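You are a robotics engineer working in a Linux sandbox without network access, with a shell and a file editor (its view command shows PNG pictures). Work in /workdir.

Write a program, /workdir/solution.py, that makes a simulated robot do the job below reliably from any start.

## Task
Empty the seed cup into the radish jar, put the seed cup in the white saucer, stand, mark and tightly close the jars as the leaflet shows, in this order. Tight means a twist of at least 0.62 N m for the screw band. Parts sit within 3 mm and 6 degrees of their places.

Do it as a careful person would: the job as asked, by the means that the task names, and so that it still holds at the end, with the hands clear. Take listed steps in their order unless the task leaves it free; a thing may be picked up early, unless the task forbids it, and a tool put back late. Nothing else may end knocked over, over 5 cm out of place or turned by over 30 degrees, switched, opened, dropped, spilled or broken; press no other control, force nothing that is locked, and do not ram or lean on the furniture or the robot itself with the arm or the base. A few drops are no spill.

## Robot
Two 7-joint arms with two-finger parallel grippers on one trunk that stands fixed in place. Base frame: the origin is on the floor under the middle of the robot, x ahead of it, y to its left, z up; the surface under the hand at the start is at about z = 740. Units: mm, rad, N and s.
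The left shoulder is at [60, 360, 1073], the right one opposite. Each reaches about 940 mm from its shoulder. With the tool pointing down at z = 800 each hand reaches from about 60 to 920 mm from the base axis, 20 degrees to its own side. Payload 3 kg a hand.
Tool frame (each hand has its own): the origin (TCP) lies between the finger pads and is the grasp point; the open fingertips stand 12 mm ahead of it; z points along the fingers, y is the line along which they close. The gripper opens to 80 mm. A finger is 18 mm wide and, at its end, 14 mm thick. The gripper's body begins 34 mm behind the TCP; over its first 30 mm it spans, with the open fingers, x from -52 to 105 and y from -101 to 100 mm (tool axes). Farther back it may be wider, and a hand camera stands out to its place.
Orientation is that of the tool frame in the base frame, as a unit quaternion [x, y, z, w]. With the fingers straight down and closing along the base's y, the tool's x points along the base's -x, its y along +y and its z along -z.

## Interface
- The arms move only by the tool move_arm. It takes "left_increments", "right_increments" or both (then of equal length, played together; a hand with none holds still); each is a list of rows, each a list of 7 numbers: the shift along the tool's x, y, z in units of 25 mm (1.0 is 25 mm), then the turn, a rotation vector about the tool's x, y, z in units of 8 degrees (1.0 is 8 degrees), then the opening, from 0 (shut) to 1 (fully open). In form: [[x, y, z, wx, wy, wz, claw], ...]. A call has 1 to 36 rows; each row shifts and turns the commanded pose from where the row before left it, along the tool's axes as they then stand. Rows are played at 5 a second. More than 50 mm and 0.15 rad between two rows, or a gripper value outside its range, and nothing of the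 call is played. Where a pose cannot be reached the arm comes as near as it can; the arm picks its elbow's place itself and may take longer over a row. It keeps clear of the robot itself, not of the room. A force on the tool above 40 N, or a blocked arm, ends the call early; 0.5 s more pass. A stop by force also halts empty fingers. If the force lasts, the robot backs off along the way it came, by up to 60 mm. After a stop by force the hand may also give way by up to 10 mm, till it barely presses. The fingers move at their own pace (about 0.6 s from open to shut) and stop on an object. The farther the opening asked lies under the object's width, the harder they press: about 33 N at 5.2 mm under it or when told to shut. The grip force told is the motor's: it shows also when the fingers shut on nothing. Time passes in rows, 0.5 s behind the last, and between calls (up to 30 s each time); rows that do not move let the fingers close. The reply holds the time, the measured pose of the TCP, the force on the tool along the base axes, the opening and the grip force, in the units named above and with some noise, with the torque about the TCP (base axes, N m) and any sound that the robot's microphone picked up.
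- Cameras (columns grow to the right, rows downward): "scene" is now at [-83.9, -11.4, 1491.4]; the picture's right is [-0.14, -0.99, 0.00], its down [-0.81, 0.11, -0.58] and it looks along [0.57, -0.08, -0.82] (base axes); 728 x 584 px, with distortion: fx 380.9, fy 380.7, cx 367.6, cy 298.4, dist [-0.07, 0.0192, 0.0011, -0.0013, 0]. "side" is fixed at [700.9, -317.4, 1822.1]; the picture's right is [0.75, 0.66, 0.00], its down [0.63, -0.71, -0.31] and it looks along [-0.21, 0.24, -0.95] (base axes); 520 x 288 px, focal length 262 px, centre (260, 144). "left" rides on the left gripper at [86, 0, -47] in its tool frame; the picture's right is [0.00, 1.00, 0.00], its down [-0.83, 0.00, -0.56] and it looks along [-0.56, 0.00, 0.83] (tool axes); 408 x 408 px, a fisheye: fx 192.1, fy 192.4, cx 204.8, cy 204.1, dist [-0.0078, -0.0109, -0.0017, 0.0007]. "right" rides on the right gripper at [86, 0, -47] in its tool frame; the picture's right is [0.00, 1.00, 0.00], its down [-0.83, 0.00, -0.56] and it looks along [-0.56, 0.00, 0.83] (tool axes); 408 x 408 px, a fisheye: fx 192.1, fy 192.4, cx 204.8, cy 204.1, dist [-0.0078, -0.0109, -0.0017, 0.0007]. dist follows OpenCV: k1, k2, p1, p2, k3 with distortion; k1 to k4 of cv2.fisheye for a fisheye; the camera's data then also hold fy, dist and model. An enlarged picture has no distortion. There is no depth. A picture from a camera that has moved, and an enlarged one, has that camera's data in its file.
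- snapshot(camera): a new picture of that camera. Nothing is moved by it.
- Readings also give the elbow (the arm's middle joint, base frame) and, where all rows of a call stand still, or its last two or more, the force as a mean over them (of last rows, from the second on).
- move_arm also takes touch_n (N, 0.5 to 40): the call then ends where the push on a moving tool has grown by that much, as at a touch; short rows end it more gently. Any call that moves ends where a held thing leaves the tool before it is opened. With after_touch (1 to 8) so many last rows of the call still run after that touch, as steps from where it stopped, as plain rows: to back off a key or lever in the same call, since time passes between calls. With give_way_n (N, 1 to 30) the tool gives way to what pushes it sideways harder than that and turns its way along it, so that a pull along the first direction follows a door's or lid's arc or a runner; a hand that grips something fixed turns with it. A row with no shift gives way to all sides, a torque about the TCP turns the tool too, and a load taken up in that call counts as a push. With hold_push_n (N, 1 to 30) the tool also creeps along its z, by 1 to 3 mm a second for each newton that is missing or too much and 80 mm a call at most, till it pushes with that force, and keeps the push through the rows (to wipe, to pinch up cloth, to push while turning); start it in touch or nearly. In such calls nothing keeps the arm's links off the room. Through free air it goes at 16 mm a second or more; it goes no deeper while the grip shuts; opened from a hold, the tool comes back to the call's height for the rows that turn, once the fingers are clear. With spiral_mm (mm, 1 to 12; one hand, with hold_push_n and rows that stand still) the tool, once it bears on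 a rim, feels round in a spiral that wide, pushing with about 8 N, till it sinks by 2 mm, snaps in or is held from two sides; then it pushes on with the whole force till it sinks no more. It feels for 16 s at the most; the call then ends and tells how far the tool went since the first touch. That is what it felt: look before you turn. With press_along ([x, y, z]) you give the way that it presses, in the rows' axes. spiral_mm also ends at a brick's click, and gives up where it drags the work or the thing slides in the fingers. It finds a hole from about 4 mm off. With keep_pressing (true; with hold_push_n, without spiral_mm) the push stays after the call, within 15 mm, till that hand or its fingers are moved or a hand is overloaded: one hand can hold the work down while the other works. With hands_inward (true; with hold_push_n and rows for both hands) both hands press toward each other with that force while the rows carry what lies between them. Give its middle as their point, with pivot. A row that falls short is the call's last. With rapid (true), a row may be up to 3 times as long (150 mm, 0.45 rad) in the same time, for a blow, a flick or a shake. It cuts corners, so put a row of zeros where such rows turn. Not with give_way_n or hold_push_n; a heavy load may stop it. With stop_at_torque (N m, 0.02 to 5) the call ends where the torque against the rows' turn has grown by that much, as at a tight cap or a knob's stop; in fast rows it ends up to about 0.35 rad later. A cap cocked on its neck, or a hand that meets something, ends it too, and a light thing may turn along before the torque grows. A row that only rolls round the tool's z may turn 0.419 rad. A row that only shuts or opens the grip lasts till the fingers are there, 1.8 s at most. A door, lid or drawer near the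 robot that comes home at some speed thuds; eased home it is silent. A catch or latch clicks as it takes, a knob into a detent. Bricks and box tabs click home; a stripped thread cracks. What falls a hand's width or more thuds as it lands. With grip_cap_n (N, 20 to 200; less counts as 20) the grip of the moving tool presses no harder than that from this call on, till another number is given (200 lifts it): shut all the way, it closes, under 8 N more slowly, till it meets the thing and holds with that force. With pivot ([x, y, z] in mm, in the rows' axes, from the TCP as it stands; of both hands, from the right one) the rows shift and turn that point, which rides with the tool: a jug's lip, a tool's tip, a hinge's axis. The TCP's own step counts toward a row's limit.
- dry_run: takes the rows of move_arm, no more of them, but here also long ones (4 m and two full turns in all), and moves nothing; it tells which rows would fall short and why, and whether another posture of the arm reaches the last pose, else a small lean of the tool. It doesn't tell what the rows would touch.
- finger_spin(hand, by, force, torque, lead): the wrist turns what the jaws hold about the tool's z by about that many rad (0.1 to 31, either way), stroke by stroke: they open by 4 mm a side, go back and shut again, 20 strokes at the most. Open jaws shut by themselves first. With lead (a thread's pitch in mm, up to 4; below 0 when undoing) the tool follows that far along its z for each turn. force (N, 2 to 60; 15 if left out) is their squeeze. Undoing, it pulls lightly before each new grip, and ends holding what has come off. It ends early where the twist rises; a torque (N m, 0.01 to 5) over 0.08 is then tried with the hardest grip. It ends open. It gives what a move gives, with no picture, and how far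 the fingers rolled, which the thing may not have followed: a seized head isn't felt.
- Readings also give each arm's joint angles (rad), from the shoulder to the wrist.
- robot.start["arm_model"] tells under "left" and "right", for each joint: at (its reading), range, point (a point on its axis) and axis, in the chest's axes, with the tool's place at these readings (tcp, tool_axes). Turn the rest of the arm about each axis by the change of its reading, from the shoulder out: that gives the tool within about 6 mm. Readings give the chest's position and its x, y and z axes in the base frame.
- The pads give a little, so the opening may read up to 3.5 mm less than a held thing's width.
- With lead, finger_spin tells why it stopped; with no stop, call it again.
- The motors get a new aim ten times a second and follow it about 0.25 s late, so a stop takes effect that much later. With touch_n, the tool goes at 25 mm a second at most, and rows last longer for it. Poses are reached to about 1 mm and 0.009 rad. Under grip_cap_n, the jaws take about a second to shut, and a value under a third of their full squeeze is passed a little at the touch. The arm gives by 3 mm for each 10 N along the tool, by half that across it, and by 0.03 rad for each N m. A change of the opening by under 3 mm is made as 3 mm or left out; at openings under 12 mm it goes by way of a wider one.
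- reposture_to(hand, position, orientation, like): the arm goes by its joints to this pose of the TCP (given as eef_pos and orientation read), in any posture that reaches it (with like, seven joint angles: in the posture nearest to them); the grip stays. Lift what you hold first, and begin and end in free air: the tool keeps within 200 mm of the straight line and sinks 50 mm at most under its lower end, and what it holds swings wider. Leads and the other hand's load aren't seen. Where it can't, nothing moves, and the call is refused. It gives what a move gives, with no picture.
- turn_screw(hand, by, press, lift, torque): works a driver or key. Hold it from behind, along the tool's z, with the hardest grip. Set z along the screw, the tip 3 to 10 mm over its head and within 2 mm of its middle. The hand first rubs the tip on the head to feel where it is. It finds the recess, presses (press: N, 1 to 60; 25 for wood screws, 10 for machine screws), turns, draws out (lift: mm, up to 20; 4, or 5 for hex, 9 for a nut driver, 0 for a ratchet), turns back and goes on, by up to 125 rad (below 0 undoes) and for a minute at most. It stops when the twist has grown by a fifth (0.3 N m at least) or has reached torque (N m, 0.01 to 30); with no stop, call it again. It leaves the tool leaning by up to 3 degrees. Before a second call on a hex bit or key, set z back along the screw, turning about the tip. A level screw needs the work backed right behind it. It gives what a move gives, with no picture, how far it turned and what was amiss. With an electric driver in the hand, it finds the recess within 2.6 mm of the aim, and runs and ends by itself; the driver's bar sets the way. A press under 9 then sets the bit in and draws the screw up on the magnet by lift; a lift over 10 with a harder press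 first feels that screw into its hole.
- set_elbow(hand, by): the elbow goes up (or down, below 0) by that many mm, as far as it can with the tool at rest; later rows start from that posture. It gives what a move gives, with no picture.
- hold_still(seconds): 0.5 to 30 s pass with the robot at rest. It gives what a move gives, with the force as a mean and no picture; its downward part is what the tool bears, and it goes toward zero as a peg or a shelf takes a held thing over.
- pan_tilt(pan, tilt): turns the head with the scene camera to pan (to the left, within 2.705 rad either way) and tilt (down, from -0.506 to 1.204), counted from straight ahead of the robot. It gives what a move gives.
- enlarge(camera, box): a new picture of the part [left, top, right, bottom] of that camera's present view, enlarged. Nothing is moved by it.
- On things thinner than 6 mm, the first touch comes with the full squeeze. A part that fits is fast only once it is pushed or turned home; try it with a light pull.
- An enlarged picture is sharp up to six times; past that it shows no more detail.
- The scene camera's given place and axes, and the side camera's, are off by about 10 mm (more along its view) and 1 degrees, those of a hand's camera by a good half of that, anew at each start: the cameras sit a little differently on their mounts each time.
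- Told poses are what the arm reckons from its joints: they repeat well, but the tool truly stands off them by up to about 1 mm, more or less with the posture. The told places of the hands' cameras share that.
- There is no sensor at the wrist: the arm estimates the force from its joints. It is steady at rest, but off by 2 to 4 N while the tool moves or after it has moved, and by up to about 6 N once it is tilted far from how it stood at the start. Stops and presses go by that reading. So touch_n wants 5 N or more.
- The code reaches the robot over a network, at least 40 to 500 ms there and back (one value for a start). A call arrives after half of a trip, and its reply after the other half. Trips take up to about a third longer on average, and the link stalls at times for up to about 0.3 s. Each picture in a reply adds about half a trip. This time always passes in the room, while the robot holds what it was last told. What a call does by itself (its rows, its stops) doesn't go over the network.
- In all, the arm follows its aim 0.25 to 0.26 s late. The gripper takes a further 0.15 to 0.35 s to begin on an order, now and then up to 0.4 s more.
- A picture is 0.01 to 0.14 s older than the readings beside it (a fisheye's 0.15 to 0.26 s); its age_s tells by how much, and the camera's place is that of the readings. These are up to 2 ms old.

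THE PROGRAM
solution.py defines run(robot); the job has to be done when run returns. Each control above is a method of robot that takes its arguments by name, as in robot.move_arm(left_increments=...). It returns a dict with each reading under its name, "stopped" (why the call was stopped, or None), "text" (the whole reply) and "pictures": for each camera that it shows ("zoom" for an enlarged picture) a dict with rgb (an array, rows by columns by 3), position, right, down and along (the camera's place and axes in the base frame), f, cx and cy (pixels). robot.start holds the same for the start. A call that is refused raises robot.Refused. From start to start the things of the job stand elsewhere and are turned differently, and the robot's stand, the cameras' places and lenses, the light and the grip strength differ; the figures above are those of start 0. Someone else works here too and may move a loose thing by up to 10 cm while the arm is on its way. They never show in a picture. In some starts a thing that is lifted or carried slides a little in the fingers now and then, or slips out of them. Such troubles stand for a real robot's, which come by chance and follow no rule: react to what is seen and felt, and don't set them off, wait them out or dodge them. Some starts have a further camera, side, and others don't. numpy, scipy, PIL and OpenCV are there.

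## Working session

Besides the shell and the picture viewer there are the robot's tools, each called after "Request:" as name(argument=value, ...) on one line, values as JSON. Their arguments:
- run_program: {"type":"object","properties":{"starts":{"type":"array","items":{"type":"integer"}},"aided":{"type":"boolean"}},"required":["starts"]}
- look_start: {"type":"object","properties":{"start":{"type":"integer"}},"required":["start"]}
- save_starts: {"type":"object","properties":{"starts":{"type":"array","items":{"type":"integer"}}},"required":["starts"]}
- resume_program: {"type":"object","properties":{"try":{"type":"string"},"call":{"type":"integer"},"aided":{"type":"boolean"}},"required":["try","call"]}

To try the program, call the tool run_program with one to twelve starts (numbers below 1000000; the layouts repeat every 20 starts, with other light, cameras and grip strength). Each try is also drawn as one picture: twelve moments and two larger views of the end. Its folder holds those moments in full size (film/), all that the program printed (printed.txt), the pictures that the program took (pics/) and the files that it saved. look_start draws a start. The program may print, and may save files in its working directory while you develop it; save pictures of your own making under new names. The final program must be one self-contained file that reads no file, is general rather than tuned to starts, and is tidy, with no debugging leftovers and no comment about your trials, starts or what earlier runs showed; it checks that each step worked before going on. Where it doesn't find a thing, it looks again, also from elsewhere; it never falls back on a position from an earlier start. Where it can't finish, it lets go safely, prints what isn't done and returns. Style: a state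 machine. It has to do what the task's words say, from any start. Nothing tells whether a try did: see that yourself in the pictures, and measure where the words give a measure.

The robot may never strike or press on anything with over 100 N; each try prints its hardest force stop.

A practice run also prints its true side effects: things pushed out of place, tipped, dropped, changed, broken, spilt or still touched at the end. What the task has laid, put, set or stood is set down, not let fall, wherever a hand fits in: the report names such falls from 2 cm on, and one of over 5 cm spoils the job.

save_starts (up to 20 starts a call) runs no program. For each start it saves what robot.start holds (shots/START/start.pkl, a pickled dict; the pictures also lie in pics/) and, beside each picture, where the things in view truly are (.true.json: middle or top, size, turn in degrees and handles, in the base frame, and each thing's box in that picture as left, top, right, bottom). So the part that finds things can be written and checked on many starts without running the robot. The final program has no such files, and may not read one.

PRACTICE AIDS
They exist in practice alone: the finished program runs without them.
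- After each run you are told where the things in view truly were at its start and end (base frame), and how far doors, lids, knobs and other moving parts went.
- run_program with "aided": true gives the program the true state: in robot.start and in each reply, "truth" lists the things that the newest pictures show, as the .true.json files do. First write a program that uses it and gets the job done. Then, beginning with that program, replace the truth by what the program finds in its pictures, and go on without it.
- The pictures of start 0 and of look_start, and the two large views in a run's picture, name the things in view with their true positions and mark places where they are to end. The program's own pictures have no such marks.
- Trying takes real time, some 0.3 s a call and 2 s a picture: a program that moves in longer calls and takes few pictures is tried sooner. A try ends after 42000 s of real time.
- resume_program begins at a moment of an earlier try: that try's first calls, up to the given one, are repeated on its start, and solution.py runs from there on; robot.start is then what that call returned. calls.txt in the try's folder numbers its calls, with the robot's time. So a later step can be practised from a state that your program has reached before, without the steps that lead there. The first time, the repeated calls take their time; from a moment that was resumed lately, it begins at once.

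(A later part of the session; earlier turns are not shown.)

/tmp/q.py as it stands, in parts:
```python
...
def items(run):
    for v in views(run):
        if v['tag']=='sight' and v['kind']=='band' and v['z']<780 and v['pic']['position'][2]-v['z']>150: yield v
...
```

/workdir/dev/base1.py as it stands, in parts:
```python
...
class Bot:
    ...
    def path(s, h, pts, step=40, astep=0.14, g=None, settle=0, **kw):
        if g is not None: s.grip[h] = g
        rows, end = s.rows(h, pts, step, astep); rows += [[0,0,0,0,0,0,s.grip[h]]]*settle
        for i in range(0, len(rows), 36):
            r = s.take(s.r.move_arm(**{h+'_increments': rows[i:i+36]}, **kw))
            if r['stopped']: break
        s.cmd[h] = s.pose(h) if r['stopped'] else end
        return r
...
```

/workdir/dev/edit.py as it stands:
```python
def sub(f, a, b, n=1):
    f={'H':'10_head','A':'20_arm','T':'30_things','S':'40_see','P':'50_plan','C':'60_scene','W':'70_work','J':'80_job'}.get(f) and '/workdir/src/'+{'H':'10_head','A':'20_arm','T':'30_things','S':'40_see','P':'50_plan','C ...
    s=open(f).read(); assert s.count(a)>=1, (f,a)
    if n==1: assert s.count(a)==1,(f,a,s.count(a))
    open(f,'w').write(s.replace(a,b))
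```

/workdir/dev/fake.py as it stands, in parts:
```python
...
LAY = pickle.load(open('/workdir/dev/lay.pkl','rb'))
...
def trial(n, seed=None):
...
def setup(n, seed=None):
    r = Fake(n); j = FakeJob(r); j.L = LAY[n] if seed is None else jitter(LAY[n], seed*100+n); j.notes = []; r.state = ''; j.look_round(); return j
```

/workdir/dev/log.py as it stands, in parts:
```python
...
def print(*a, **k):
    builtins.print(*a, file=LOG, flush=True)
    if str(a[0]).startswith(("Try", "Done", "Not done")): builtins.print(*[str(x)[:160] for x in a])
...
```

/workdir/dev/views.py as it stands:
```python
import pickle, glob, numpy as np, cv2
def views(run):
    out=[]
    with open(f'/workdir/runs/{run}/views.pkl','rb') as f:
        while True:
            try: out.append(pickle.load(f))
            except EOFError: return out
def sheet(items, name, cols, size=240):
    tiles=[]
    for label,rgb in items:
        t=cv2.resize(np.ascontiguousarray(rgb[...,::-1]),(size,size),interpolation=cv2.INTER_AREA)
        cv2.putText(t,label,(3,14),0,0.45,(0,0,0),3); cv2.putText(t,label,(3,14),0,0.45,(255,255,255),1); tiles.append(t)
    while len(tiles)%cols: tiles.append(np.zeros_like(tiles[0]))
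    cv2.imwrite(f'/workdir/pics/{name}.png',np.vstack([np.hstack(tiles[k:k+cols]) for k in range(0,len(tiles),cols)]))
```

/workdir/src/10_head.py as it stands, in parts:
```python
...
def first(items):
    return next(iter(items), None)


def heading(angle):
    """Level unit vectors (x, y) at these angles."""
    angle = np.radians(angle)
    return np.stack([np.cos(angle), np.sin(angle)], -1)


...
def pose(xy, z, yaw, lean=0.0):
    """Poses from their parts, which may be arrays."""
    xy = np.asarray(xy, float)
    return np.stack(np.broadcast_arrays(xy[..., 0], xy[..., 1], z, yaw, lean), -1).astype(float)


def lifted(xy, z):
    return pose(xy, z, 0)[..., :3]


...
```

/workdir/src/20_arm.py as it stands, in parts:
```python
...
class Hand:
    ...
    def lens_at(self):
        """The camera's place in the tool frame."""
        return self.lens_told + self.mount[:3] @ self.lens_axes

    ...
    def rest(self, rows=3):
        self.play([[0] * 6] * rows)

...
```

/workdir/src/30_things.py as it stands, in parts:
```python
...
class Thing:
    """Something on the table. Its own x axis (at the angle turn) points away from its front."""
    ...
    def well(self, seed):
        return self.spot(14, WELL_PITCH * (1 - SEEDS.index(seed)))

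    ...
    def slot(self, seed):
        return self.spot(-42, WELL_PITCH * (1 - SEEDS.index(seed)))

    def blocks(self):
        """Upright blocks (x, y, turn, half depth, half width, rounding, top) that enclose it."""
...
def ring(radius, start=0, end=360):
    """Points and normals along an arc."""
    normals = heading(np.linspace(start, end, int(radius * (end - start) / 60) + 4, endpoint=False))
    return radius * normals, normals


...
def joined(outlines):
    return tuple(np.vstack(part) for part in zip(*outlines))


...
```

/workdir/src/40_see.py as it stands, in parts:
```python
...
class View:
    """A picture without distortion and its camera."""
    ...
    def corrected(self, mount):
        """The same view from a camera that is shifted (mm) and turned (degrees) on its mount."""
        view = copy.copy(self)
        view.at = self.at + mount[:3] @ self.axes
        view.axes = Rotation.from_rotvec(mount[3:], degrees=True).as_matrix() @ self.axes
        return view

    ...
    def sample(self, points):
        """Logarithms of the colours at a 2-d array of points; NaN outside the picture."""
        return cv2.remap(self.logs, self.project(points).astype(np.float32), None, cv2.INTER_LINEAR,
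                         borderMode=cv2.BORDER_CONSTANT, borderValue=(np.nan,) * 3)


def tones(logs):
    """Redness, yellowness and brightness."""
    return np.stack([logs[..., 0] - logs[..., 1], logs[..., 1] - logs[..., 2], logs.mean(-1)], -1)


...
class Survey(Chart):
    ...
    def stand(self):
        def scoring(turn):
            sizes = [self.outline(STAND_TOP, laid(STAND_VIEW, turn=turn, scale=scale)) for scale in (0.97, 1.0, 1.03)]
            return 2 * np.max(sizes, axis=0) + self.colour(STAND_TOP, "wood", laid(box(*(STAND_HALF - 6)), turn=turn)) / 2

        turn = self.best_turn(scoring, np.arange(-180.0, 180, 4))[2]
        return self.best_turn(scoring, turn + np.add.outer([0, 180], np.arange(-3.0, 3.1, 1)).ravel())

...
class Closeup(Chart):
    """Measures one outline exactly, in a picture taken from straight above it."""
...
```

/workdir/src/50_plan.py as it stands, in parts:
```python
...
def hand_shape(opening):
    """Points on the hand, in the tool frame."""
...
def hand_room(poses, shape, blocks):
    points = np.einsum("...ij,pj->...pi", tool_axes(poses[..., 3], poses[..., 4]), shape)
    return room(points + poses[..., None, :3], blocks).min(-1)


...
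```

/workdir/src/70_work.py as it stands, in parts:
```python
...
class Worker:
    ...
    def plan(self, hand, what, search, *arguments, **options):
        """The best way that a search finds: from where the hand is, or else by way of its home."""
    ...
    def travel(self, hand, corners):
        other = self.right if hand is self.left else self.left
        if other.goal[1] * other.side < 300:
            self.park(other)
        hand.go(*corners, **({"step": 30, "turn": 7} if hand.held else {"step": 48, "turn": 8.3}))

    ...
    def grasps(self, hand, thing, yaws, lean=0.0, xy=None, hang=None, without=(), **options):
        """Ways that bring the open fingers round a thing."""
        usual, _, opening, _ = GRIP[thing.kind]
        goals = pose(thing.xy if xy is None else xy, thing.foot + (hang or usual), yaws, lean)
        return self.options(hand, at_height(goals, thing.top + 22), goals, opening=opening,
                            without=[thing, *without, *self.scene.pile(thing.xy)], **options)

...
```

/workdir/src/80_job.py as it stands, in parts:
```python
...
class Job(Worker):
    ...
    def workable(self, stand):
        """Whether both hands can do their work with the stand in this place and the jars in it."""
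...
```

View /workdir/pics/a.png

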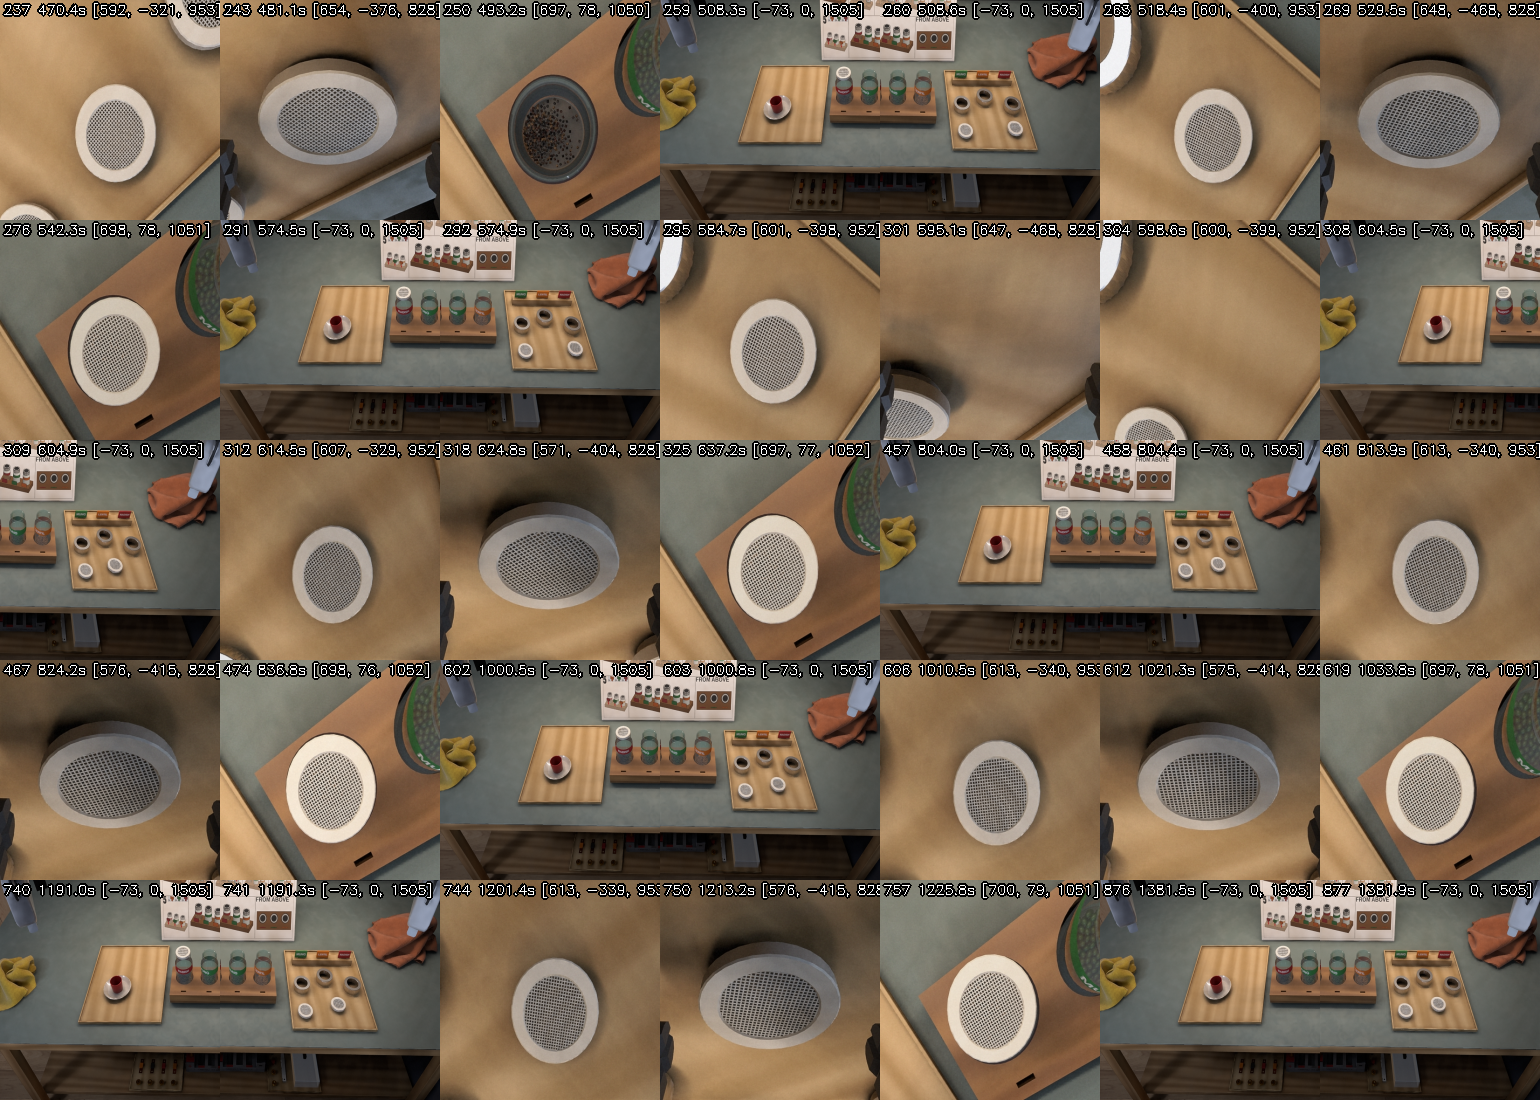

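```bash
cd /workdir && cat src/40_see.py
```

```text
# ---------------------------------------------------------------- pictures

def soft(value, edge, width):
    """0 below the edge and 1 above it, with a ramp of this width."""
    return np.clip((value - edge) / width + 0.5, 0, 1)


class View:
    """A picture without distortion and its camera."""

    def __init__(self, picture):
        self.at = np.array(picture["position"], float)
        self.axes = np.array([picture[k] for k in ("right", "down", "along")], float)
        self.f, self.centre = float(picture["f"]), np.array([picture["cx"], picture["cy"]], float)
        self.logs = cv2.GaussianBlur(np.log(picture["rgb"].astype(np.float32) + 6), (0, 0), 0.6)

    def corrected(self, mount):
        """The same view from a camera that is shifted (mm) and turned (degrees) on its mount."""
        view = copy.copy(self)
        view.at = self.at + mount[:3] @ self.axes
        view.axes = Rotation.from_rotvec(mount[3:], degrees=True).as_matrix() @ self.axes
        return view

    def without_shading(self):
        """The same view with nothing but its colours, so that shadows show no edges."""
        view = copy.copy(self)
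        view.logs = (self.logs - self.logs.mean(-1, keepdims=True)) / 2
        return view

    def project(self, points):
        seen = (points - self.at) @ self.axes.T
        return self.centre + self.f * seen[..., :2] / np.maximum(seen[..., 2:], 1e-3)

    def meet(self, pixels, z):
        """Where the rays through these pixels meet a level plane."""
        rays = (pixels - self.centre) / self.f @ self.axes[:2] + self.axes[2]
        return self.at[:2] + rays[..., :2] * (z - self.at[2]) / rays[..., 2:]

    def sample(self, points):
        """Logarithms of the colours at a 2-d array of points; NaN outside the picture."""
        return cv2.remap(self.logs, self.project(points).astype(np.float32), None, cv2.INTER_LINEAR,
                         borderMode=cv2.BORDER_CONSTANT, borderValue=(np.nan,) * 3)


def tones(logs):
    """Redness, yellowness and brightness."""
    return np.stack([logs[..., 0] - logs[..., 1], logs[..., 1] - logs[..., 2], logs.mean(-1)], -1)


def paint(tone, name):
    """How well tones, taken against the table's, match a colour: 0 to 1."""
    red, yellow, bright = np.moveaxis(tone, -1, 0)
    if name == "radish":
        return soft(red - yellow, 0.7, 0.4)
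    if name == "mung":
        return soft(-red, 0.22, 0.2) * soft(yellow, 0.22, 0.2)
    if name == "lentil":
        return soft(red, 0.4, 0.15) * soft(red + yellow, 0.98, 0.25) * soft(yellow - red, -0.22, 0.2)
    if name == "wood":
        return soft(red, 0.15, 0.1) * soft(yellow, 0.14, 0.1) * soft(-red, -0.7, 0.2)
    if name == "white":
        return soft(bright, 0.15, 0.3) * soft(-yellow, -0.15, 0.1) * soft(red, 0.03, 0.06) * soft(-red, -0.3, 0.1)
    if name == "dark":
        return soft(-bright, 0.5, 0.6) * soft(-red, -0.8, 0.2)
    return soft(-abs(red), -0.1, 0.08) * soft(-abs(yellow), -0.15, 0.1)


class Chart:
    """Views laid flat on level planes, where outlines and colours are looked for."""

    def __init__(self, views, low, high, cell):
        self.views, self.cell = views, cell
        self.xy = np.stack(np.meshgrid(*(np.arange(a, b, cell) for a, b in zip(low, high)), indexing="ij"), -1)
        self.table = np.zeros(3, np.float32)
        self.edge_layers, self.paints = {}, {}

    def layer(self, z):
        points = lifted(self.xy, z)
        logs = np.full(points.shape, np.nan, np.float32)
        for view in self.views:
            logs = np.where(np.isnan(logs), view.sample(points), logs)
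        return logs

    def edges(self, z):
        """Edge directions as doubled angles, of strength 0 to 1."""
        if z not in self.edge_layers:
            logs = self.layer(z)
            gx, gy = (np.nan_to_num(cv2.Sobel(logs, cv2.CV_32F, k, 1 - k, scale=1 / 8)) for k in (0, 1))
            power = (gx ** 2 + gy ** 2).sum(-1) + 0.04 ** 2
            self.edge_layers[z] = [cv2.GaussianBlur(part.sum(-1) / power, (0, 0), 0.8)
                                   for part in (gx ** 2 - gy ** 2, 2 * gx * gy)]
        return self.edge_layers[z]

    def gather(self, values, points, weights=1.0):
        """For each place, the mean of the values at the points round it."""
        half = int(np.abs(points).max() / self.cell) + 2
        kernel = np.zeros((2 * half + 1,) * 2, np.float32)
        np.add.at(kernel, tuple(np.round(points / self.cell).astype(int).T + half), weights / len(points))
        return cv2.filter2D(values, cv2.CV_32F, kernel, borderType=cv2.BORDER_CONSTANT)

    def outline(self, z, outline):
        points, (nx, ny) = outline[0], outline[1].T
        along, across = self.edges(z)
        return self.gather(along, points, nx ** 2 - ny ** 2) + self.gather(across, points, 2 * nx * ny)

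    def colour(self, z, name, outline):
        if (z, name) not in self.paints:
            values = np.nan_to_num(paint(tones(self.layer(z)) - self.table, name)).astype(np.float32)
            if name in SEEDS:  # fill in the lettering
                values = cv2.morphologyEx(values, cv2.MORPH_CLOSE, np.ones((5, 5), np.uint8))
            self.paints[z, name] = np.round(255 * values).astype(np.uint8)
        return self.gather(self.paints[z, name], outline[0], 1 / 255)

    def near(self, xy, radius):
        return np.linalg.norm(self.xy - xy, axis=-1) < radius

    def peak(self, scores):
        """The best score and its place."""
        best = np.unravel_index(np.argmax(scores), scores.shape)
        return float(scores[best]), self.xy[best].copy()

    def best_turn(self, scoring, turns):
        """The best score, place and turn."""
        return max(((*self.peak(scoring(turn)), turn) for turn in turns), key=lambda found: found[0])


class Survey(Chart):
    """Finds the things roughly, in pictures taken from the robot's side."""

    def __init__(self, views):
        super().__init__(views, (330, -620), (1040, 620), 2.0)
        tone = tones(self.layer(TABLE))[(self.xy[..., 0] > 430) & (self.xy[..., 0] < 850)]
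        tone = tone[~np.isnan(tone[:, 0])]
        low, high = np.percentile(tone[:, 0], [10, 35])
        self.table = np.median(tone[(tone[:, 0] >= low) & (tone[:, 0] <= high)], axis=0)

    def board(self, side):
        def scoring(turn):
            rim, inside, outside = (laid(box(*(BOARD_HALF + d)), turn=turn) for d in (-1, -10, 10))
            scores = (self.outline(BOARD_RIM, rim) + self.colour(BOARD_RIM, "wood", inside)
                      - self.colour(BOARD_RIM, "wood", outside))
            return np.where(self.xy[..., 1] * side > 120, scores, 0)

        turn = self.best_turn(scoring, np.arange(-28.0, 29, 4))[2]
        return self.best_turn(scoring, turn + np.arange(-3.0, 3.1, 1))

    def leaflet(self):
        def scoring(turn):
            foot, inside, outside = (laid(line((d, -205), (d, 205)), turn=turn) for d in (0, 12, -12))
            beside = laid(joined(line((20, s * 235), (90, s * 245)) for s in (1, -1)), turn=turn)
            return (self.outline(TABLE, foot) / 2 + self.colour(TABLE, "white", inside)
                    - self.colour(TABLE, "white", outside) - self.colour(TABLE, "white", beside) / 2)

        return self.best_turn(scoring, np.arange(-24.0, 25, 3))

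    def stand(self):
        def scoring(turn):
            sizes = [self.outline(STAND_TOP, laid(STAND_VIEW, turn=turn, scale=scale)) for scale in (0.97, 1.0, 1.03)]
            return 2 * np.max(sizes, axis=0) + self.colour(STAND_TOP, "wood", laid(box(*(STAND_HALF - 6)), turn=turn)) / 2

        turn = self.best_turn(scoring, np.arange(-180.0, 180, 4))[2]
        return self.best_turn(scoring, turn + np.add.outer([0, 180], np.arange(-3.0, 3.1, 1)).ravel())

    def patches(self, seed, z):
        """How much each place looks like a small patch in a seed's colour."""
        return self.colour(z, seed, joined(map(ring, (3, 8, 13)))) - self.colour(z, seed, ring(48))

    def scores(self, kind, foot, seed=None):
        """How much each place looks like a thing of this kind with its foot at this height."""
        top = foot + HEIGHT[kind]
        if kind == "saucer":
            return self.outline(top, ring(46.5)) + self.colour(top, "white", joined(map(ring, (15, 30, 40))))
        if kind == "screen":
            return (self.outline(top, ring(24.5)) + self.outline(top, ring(17.9)) / 2
                    + self.colour(top, "white", ring(21)) - self.colour(top, "white", ring(32))
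                    - 2 * self.colour(top, "dark", ring(13)))
        if kind == "band":
            return (self.outline(top, ring(28)) + self.outline(top, ring(19))
                    + self.colour(top, "dark", ring(13, -60, 60)) / 2 - self.colour(top, "white", ring(12)))
        if kind == "cup":
            return (self.outline(top, ring(20)) / 2 + self.colour(top, "radish", ring(18))
                    + self.colour(top - 20, "radish", ring(19, 130, 230)) / 2
                    - self.colour(top, "radish", ring(30, -80, 80)))
        if kind == "marker":
            face, beside = line((0, -19), (0, 19)), joined(line((0, s * 27), (0, s * 36)) for s in (1, -1))
            return (sum(self.colour(top - d, seed, face) for d in (3, 21)) + self.colour(top - 12, seed, face) / 2
                    - self.colour(top - 12, seed, beside) - self.colour(top + 8, seed, face))
        front = ring(29, 110, 250)
        label = sum(self.colour(foot + z, seed, front) for z in (55, 62, 69)) / 3
        beside = sum(self.colour(foot + z, seed, front) for z in (44, 79)) / 2
        wood = sum(self.colour(foot + z, "wood", front) for z in (30, 44, 85, 92)) / 4
        edges = sum(self.outline(foot + z, ring(29, 120, 240)) for z in (57.5, LABEL_TOP)) / 2
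        mouth = self.outline(top, ring(23 if kind == "jar" else 28))
        return 2 * label - beside + (edges + mouth - wood) / 2


class Closeup(Chart):
    """Measures one outline exactly, in a picture taken from straight above it."""

    def __init__(self, view, xy, span, cell=0.4):
        super().__init__([view], xy - span, xy + span, cell)
        self.middle = xy

    def any_way(self, z, outline, allowed, step):
        """Score, place and turn of an outline that lies at one of the allowed places and may point anywhere."""
        return self.best_turn(lambda turn: allowed * self.outline(z, laid(outline, turn=turn)), np.arange(-180.0, 180, step))

    def fit(self, z, outline, turn, within):
        """Score, place, turn and scale of the outline, which lies near the middle."""
        def scoring(scale):
            scores = self.outline(z, laid(outline, turn=turn or 0.0, scale=scale))
            return np.where(self.near(self.middle, within), scores, -1)

        _, xy, scale = self.best_turn(scoring, np.arange(0.94, 1.07, 0.02))
        fields = [cv2.GaussianBlur(field, (0, 0), 0.8) for field in self.edges(z)]

        def misfit(guess):
            points, normals = laid(outline, guess[:2], 0.0 if turn is None else guess[3], guess[2])
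            cells = ((points - self.xy[0, 0]) / self.cell).T
            along, across = (map_coordinates(field, cells, order=1) for field in fields)
            return -np.mean(along * (normals[:, 0] ** 2 - normals[:, 1] ** 2) + across * 2 * normals.prod(1))

        start = np.array([*xy, scale, turn or 0.0])
        simplex = np.vstack([start, start + np.diag([0.4, 0.4, 0.01, 1.5])])
        best = minimize(misfit, start, method="Nelder-Mead", options={"initial_simplex": simplex, "xatol": 0.01})
        return -best.fun, best.x[:2], None if turn is None else best.x[3], best.x[2]
```

```bash
cd /workdir && cat > /tmp/t.py <<'EOF'
import sys; sys.path.insert(0,'/workdir/dev'); sys.path.insert(0,'/workdir')
from fake import *
print(LAY[13]); print(LAY[18])
trial(13)
EOF
python3 /tmp/t.py; ls -d runs/*start*13 runs/*start*33 runs/*start*53 runs/*start*73 runs/*start*93 runs/*start*18 runs/*start*38 runs/*start*58 runs/*start*78 runs/*start*98 2>/dev/null
```

```text
{'stand': ([776.0, 0.0], -117.0), 'band board': (array([ 750.13704652, -288.23359562]), 3.0), 'jar board': (array([748., 362.]), np.float64(0.0)), 'leaflet': (array([978.,  56.]), np.float64(-3.0)), 'saucer': [681.0, 377.0], 'cup': [674.0, 258.0], 'jars': {'radish': [718.0, 181.0], 'mung': [801.0, 367.0], 'lentil': [815.0, 257.0]}, 'markers': {'radish': [853.0, -363.0], 'mung': [846.0, -203.0], 'lentil': [850.0, -283.0]}, 'screens': [[615.0, -184.0], [623.0, -276.0], [632.0, -388.0]], 'bands': [[789.0, -191.0], [798.0, -297.0], [749.0, -376.0]]}
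{'stand': ([728.0, 39.0], -1.0), 'band board': (array([ 745., -265.]), 0.0), 'jar board': (array([744., 343.]), np.float64(0.0)), 'leaflet': (array([944.,  37.]), np.float64(3.0)), 'saucer': [687.0, 367.0], 'cup': [621.0, 259.0], 'jars': {'radish': [603.0, 129.0], 'mung': [834.0, 378.0], 'lentil': [815.0, 257.0]}, 'markers': {'radish': [845.0, -345.0], 'mung': [845.0, -185.0], 'lentil': [845.0, -265.0]}, 'screens': [[645.0, -177.0], [645.0, -265.0], [634.0, -349.0]], 'bands': [[764.0, -168.0], [736.0, -246.0], [766.0, -347.0]]}
13 929s 541 calls cpu 16 stand ([776.0, 0.0], -117.0) -> [734.   0.] -142 ['@[685.0, 0.0]0', '@[734.0, 0.0]-142'] Done.
runs/020_start53
runs/021_start53
runs/022_start53
runs/023_start53
runs/024_start53
runs/025_start53
runs/026_start53
runs/027_start53
runs/028_start53
runs/029_start53
runs/030_start53
runs/031_start53
runs/032_start53
runs/034_start58
runs/036_start73
runs/036_start78
runs/049_start113
runs/052_start118
runs/066_start313
runs/070_start318
runs/071_start333
runs/071_start338
```

View /workdir/runs/071_start333/film.png

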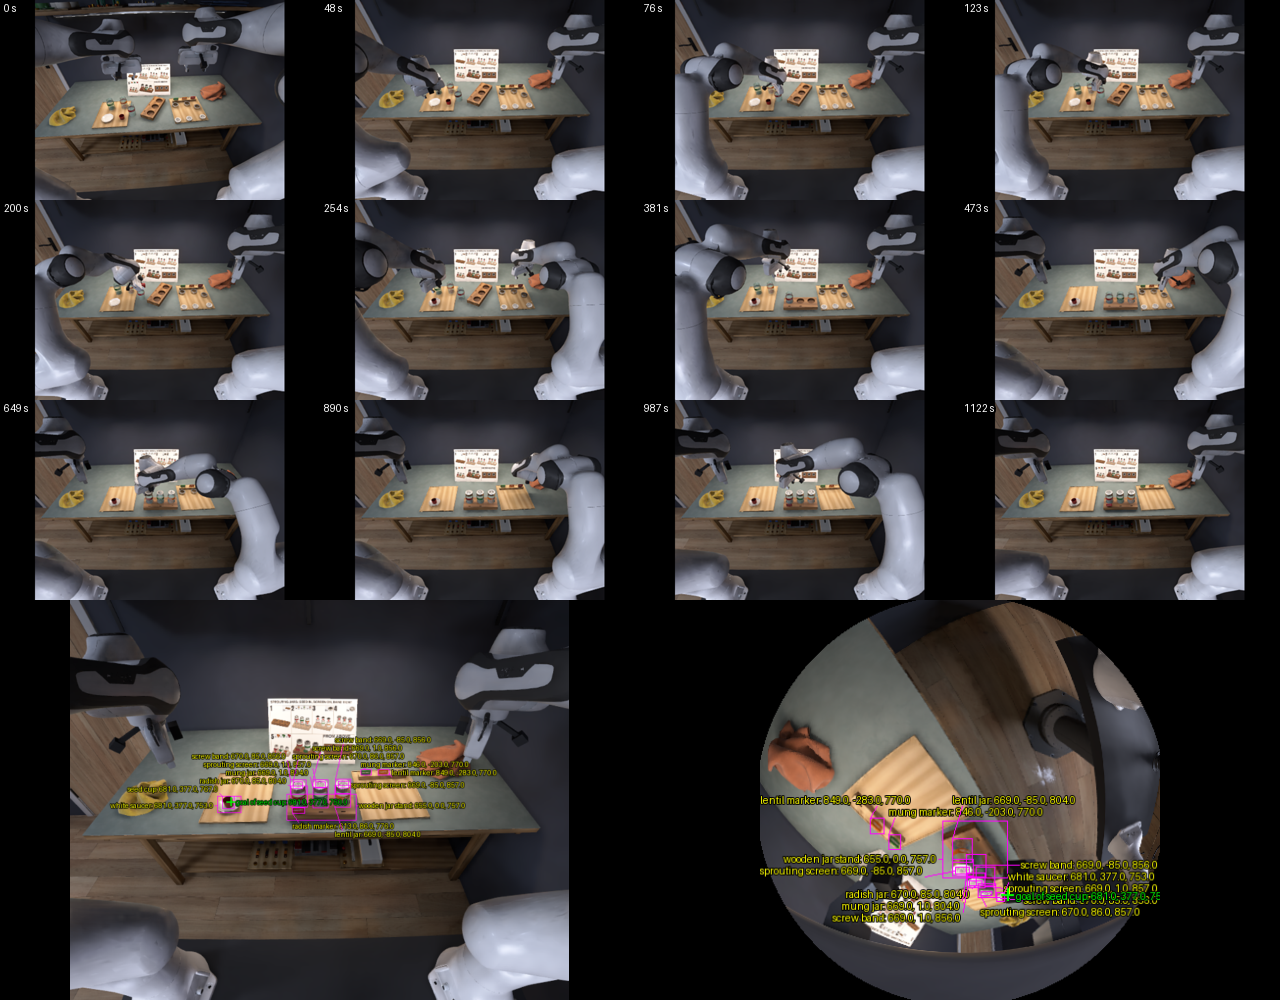

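```bash
cd /workdir && cat > /tmp/t.py <<'EOF'
import sys; sys.path.insert(0,'/workdir/dev'); sys.path.insert(0,'/workdir')
from fake import *
import solution as S
j=setup(13); sc=j.scene; h=j.right
for x in (685,670,655):
  sc.stand.xy=np.array([x,0.]); sc.stand.turn=0.
  print('workable',j.workable(Thing('stand',(x,0),0)))
  for s in SEEDS:
    sc.jars[s].xy=sc.stand.well(s); sc.jars[s].foot=WELL_FLOOR; sc.jars[s].kind='closed jar'
  sc.known=[t for t in sc.known if t.kind not in('band','screen')]
  m=sc.markers['mung']
  for dt in (-3,0,3):
    m.turn=3.+dt
    print(x,dt,[bool(first(j.grasps(h,m,np.array([0.,180.])+m.turn,MARKER_LEAN,after=([h.home],p)))) for p in (ELBOW_UP,ELBOW_OUT)])
old=S.rank_ways; S.rank_ways=diag
m.turn=3.
for p in (ELBOW_UP,ELBOW_OUT): first(j.grasps(h,m,np.array([0.,180.])+m.turn,MARKER_LEAN,after=([h.home],p)))
EOF
python3 /tmp/t.py; grep -n "marker" runs/066_start313/log.txt | head -20
```

```text
workable True
685 -3 [False, False]
685 0 [True, True]
685 3 [True, True]
workable True
670 -3 [False, False]
670 0 [False, True]
670 3 [False, True]
workable True
655 -3 [False, False]
655 0 [False, True]
655 3 [False, True]
yaw         3  183
stretch   635  846
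clear       9    0
spare      66  -35
which       6    4
miss        0  207
jump        9   32
arm        -5   60

yaw         3  183
stretch   635  846
clear       9    0
spare      58  -38
which       2    4
miss        0  195
jump       11   40
arm        13   60

125:[512 788s]   sight marker h 190 aside 1 score 0.09 [644.8  80.9] moved [ 0.2 -2.4] dz -20.9 err [-201.2  283.9] tilt 0
127:[518 795s]   sight marker h 188 aside 1 score 0.52 [ 853.5 -364.2] moved [1.4 0.3] dz -1.0 err [ 0.5 -1.2] tilt 0
128:[528 813s]    took radish marker yaw 3 own [-0.3  0.3] dz -15.7 tilt 0 gap 44.1 grip 19.0
129:[534 825s]    over radish marker yaw 0 own [-0.   1.1] dz -15.7 tilt 0 gap 44.1 grip 18.8
131:[540 837s]   sight marker h 195 aside 1 score 0.49 [644.3  84.2] moved [-0.4 -0.4] dz 0.0 err [ 0.3 -1.8] tilt 0
133:[543 840s]   sight marker h 196 aside 1 score 0.07 [644.3 -10.5] moved [-0.3 -7.9] dz -14.6 err [  0.3 -96.5] tilt 0
135:[551 853s]   sight marker h 193 aside 0 score 0.52 [ 846.5 -204.4] moved [4.3 0.6] dz -1.2 err [ 0.5 -1.4] tilt 0
136:[561 870s]    took mung marker yaw 3 own [-0.   1.4] dz -15.9 tilt 0 gap 44.1 grip 19.4
137:[567 881s]    over mung marker yaw 0 own [-0.7  1. ] dz -15.4 tilt 0 gap 44.1 grip 19.1
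139:[573 892s]   sight marker h 196 aside 1 score 0.56 [644.5  -2. ] moved [ 0.2 -0.8] dz 0.0 err [ 0.5 -2. ] tilt 0
141:[576 894s]   sight marker h 195 aside 1 score 0.09 [643.8 -83.8] moved [-0.8  4.8] dz -21.5 err [ -0.2 -83.8] tilt 0
143:[584 906s]   sight marker h 195 aside 0 score 0.50 [ 850.2 -284.3] moved [ 7.1 -0.7] dz 0.3 err [ 0.2 -1.3] tilt 0
144:[594 922s]    took lentil marker yaw 3 own [0.1 0.5] dz -16.0 tilt 0 gap 44.1 grip 19.8
145:[600 933s]    over lentil marker yaw 0 own [-0.6  0.1] dz -16.4 tilt 0 gap 44.1 grip 19.1
147:[606 944s]   sight marker h 195 aside 1 score 0.47 [643.7 -87.8] moved [-0.2 -0.3] dz 1.2 err [ 0.7 -1.8] tilt 0
204:[906 1359s] check the radish marker
205:[909 1362s]   sight marker h 195 aside 2 score 0.56 [821.1 -45.7] moved [-1.2  0. ] dz -0.3 err [ 0.1 -1.7] tilt 0
206:[909 1362s] check the mung marker
207:[913 1371s]   sight marker h 194 aside 2 score 0.56 [768.5  21.4] moved [-0.7 -0.5] dz -4.0 err [ 0.5 -2.6] tilt 0
208:[913 1371s] check the lentil marker
```

```bash
cd /workdir; cat > /tmp/t.py <<'EOF'
import sys; sys.path.insert(0,'/workdir/dev'); sys.path.insert(0,'/workdir')
from fake import *
import solution as S
j=setup(13); sc=j.scene; h=j.right
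x=655
sc.stand.xy=np.array([x,0.]); sc.stand.turn=0.
for s in SEEDS:
    sc.jars[s].xy=sc.stand.well(s); sc.jars[s].foot=WELL_FLOOR; sc.jars[s].kind='closed jar'
sc.known=[t for t in sc.known if t.kind not in('band','screen')]
m=sc.markers['mung']
for lean in range(20,56,3):
    put=pose(sc.stand.slot('mung'),WELL_FLOOR+40,0,lean)
    out=[]
    for dt in (-3,0,3):
        m.turn=3.+dt
        out.append([bool(first(j.grasps(h,m,np.array([0.,180.])+m.turn,lean,after=([h.home],p)))) for p in (ELBOW_UP,ELBOW_OUT)])
    print(lean,'put room',hand_room(put[None],hand_shape(55),sc.blocks(m)).round(1),out)
EOF
python3 /tmp/t.py
```

```text
20 put room [-6.8] [[True, True], [True, True], [True, True]]
23 put room [-3.7] [[True, True], [True, True], [True, True]]
26 put room [-0.4] [[True, True], [True, True], [True, True]]
29 put room [2.9] [[True, True], [True, True], [True, True]]
32 put room [6.2] [[False, False], [False, True], [True, True]]
35 put room [9.] [[False, False], [False, False], [False, True]]
38 put room [9.] [[False, False], [False, False], [False, False]]
41 put room [9.1] [[False, False], [False, False], [False, False]]
44 put room [4.2] [[False, False], [False, False], [False, False]]
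47 put room [0.] [[False, False], [False, False], [False, False]]
50 put room [0.] [[False, False], [False, False], [False, False]]
53 put room [0.] [[False, False], [False, False], [False, False]]
```

```bash
cd /workdir && cat > /tmp/t.py <<'EOF'
import sys, glob, os; sys.path.insert(0,'/workdir/dev'); sys.path.insert(0,'/workdir')
from solution import *
from views import views, sheet
from collections import defaultdict
res=defaultdict(list); items=[]
for run in sorted(glob.glob('/workdir/runs/06[68]*')+glob.glob('/workdir/runs/070*')):
    if not os.path.exists(run+'/views.pkl'): continue
    seen=Counter()
    for v in views(os.path.basename(run)):
        if v['tag']!='sight' or v['kind'] not in ('jar','screen','band') or v['z']<850: continue
        view=View(v['pic']).corrected(v['mount'])
        if np.linalg.norm(view.at[:2]-v['xy'])>10 or seen[v['kind']]>=3: continue
        seen[v['kind']]+=1
        out={}
        for k,z in (('screen',SCREEN_FOOT+13),('band',BAND_LOOSE+20)):
            c=Closeup(view,v['xy'],45)
            s,xy,_,sc=c.fit(z,TOP_VIEW[k],None,12); out[k]=s
        z=SCREEN_FOOT+13; c=Closeup(view,v['xy'],45)
        s,xy,_,sc=c.fit(z,joined(map(ring,(24.5,17.9))),None,12); out['screen2']=s
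        s,xy,_,sc=c.fit(z,TOP_VIEW['screen'],None,12)
        t=lambda r: np.nanmedian(tones(view.sample(lifted(xy+ring(r)[0],z)[None])[0]),axis=0)
        out['rim-out']=(t(21)-t(32))[2]; out['rim-in']=(t(21)-t(10))[2]; out['rim']=t(21)[2]
        res[v['kind']].append(list(out.values()))
print(list(out))
np.set_printoptions(precision=2,suppress=True)
for k,a in res.items(): print(k,len(a)); print(np.percentile(a,[0,10,50,90,100],axis=0))
EOF
python3 /tmp/t.py
```

```text
['screen', 'band', 'screen2', 'rim-out', 'rim-in', 'rim']
jar 75
[[ 0.87  0.43  0.81 -0.68 -0.53  3.86]
 [ 0.91  0.46  0.83 -0.63 -0.42  4.06]
 [ 0.94  0.61  0.85 -0.53  0.06  4.19]
 [ 0.96  0.89  0.87 -0.4   0.7   4.4 ]
 [ 0.97  0.9   0.89 -0.2   0.86  4.49]]
screen 69
[[0.89 0.3  0.72 0.61 0.21 4.95]
 [0.9  0.31 0.79 0.73 0.25 5.11]
 [0.92 0.34 0.8  0.77 0.31 5.27]
 [0.94 0.36 0.83 0.82 0.42 5.43]
 [0.95 0.38 0.85 0.84 0.53 5.56]]
band 69
[[ 0.43  0.77  0.63  0.14 -0.11  4.6 ]
 [ 0.44  0.81  0.66  0.35 -0.02  4.75]
 [ 0.46  0.85  0.72  0.5   0.11  5.05]
 [ 0.47  0.88  0.77  0.62  0.31  5.21]
 [ 0.49  0.9   0.79  0.82  0.46  5.41]]
```

```bash
cd /workdir && cat > /tmp/t.py <<'EOF'
import sys, glob, os; sys.path.insert(0,'/workdir/dev'); sys.path.insert(0,'/workdir')
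from solution import *
from views import views, sheet
res=[]
for run in sorted(glob.glob('/workdir/runs/06[68]*')+glob.glob('/workdir/runs/070*')):
    if not os.path.exists(run+'/views.pkl'): continue
    n=0
    for v in views(os.path.basename(run)):
        if v['tag']!='sight' or v['kind'] not in ('band',) or v['z']<850: continue
        view=View(v['pic']).corrected(v['mount'])
        if np.linalg.norm(view.at[:2]-v['xy'])>10 or n>=2: continue
        n+=1
        c=Closeup(view,v['xy'],45)
        res.append([c.fit(v['z'],TOP_VIEW[k],None,8)[0] for k in ('band','upturned band')])
res=np.array(res); print(np.percentile(res[:,0]-res[:,1],[0,10,50,90,100]))
EOF
python3 /tmp/t.py
```

```text
[0.02106588 0.04470197 0.10556088 0.14554489 0.161578  ]
```

```bash
cd /workdir && cat > /tmp/ed.py <<'EOF'
from edit import sub
# calibration
sub('W', '''FAINT_SCORE = {''', '''# The views that set up a hand's camera: how far the hand has turned, and how much higher than usual it is.
ORBIT = ((0, 130), (0, 100), (0, 0), (60, 0), (120, 0), (180, 0), (180, 100))
FAINT_SCORE = {''')
sub('W', '''# The views that set up a hand's camera: how far the hand has turned, and how much higher than usual it is.
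ORBIT = ((0, 130), (0, 100), (0, 0), (60, 0), (120, 0), (180, 0), (180, 100))
FAINT_SCORE = {"marker": 0.25, "slot": 0.5, "lying jar": 0.25, "lying closed jar": 0.25, "lying band": 0.41}
''', '''FAINT_SCORE = {"marker": 0.25, "slot": 0.5, "lying jar": 0.25, "lying closed jar": 0.25, "lying band": 0.41}
# The views that set up a hand's camera: how far the hand has turned, and how much higher than usual it is.
ORBIT = ((0, 130), (0, 100), (0, 0), (60, 0), (120, 0), (180, 0), (180, 100))
''')
sub('W', '''    def calibrate(self, hand):
        """Finds how''', '''    def orbit(self, hand, place):
        """Takes the hand's camera to views from all round over the place that a function tells."""
        def view(start, turn, rise):
            yaw = start - hand.side * turn
            return pose(place() + hand.lens_at[0] * heading(yaw), CARRY + 5 + rise, yaw)

        starts = np.arange(-30, 61, 15.0)
        way = self.plan(hand, "the views", self.options, *(view(-hand.side * starts, *step) for step in ORBIT),
                        cost=starts / 60)
        for step in ORBIT:
            self.travel(hand, self.plan(hand, "a view", self.options, view(way[3, 3], *step))[1:])
            hand.rest(2)
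            yield

    def calibrate(self, hand):
        """Finds how''')
sub('W', '''        for yaw, rise in ((-30, 130), (-30, 100), (-30, 0), (30, 0), (90, 0), (150, 0), (150, 100)):
            yaw *= -hand.side
            goal = pose(xy + hand.lens_at[0] * heading(yaw), CARRY + 5 + rise, yaw)
            self.travel(hand, self.plan(hand, "a view", self.options, goal)[1:])
            hand.rest(2)
            view''', '''        for _ in self.orbit(hand, lambda: xy):
            view''')
EOF
echo skip; cat dev/edit.py
```

```text
skip
def sub(f, a, b, n=1):
    f={'H':'10_head','A':'20_arm','T':'30_things','S':'40_see','P':'50_plan','C':'60_scene','W':'70_work','J':'80_job'}.get(f) and '/workdir/src/'+{'H':'10_head','A':'20_arm','T':'30_things','S':'40_see','P':'50_plan','C':'60_scene','W':'70_work','J':'80_job'}[f]+'.py' or f
    s=open(f).read(); assert s.count(a)>=1, (f,a)
    if n==1: assert s.count(a)==1,(f,a,s.count(a))
    open(f,'w').write(s.replace(a,b))
```

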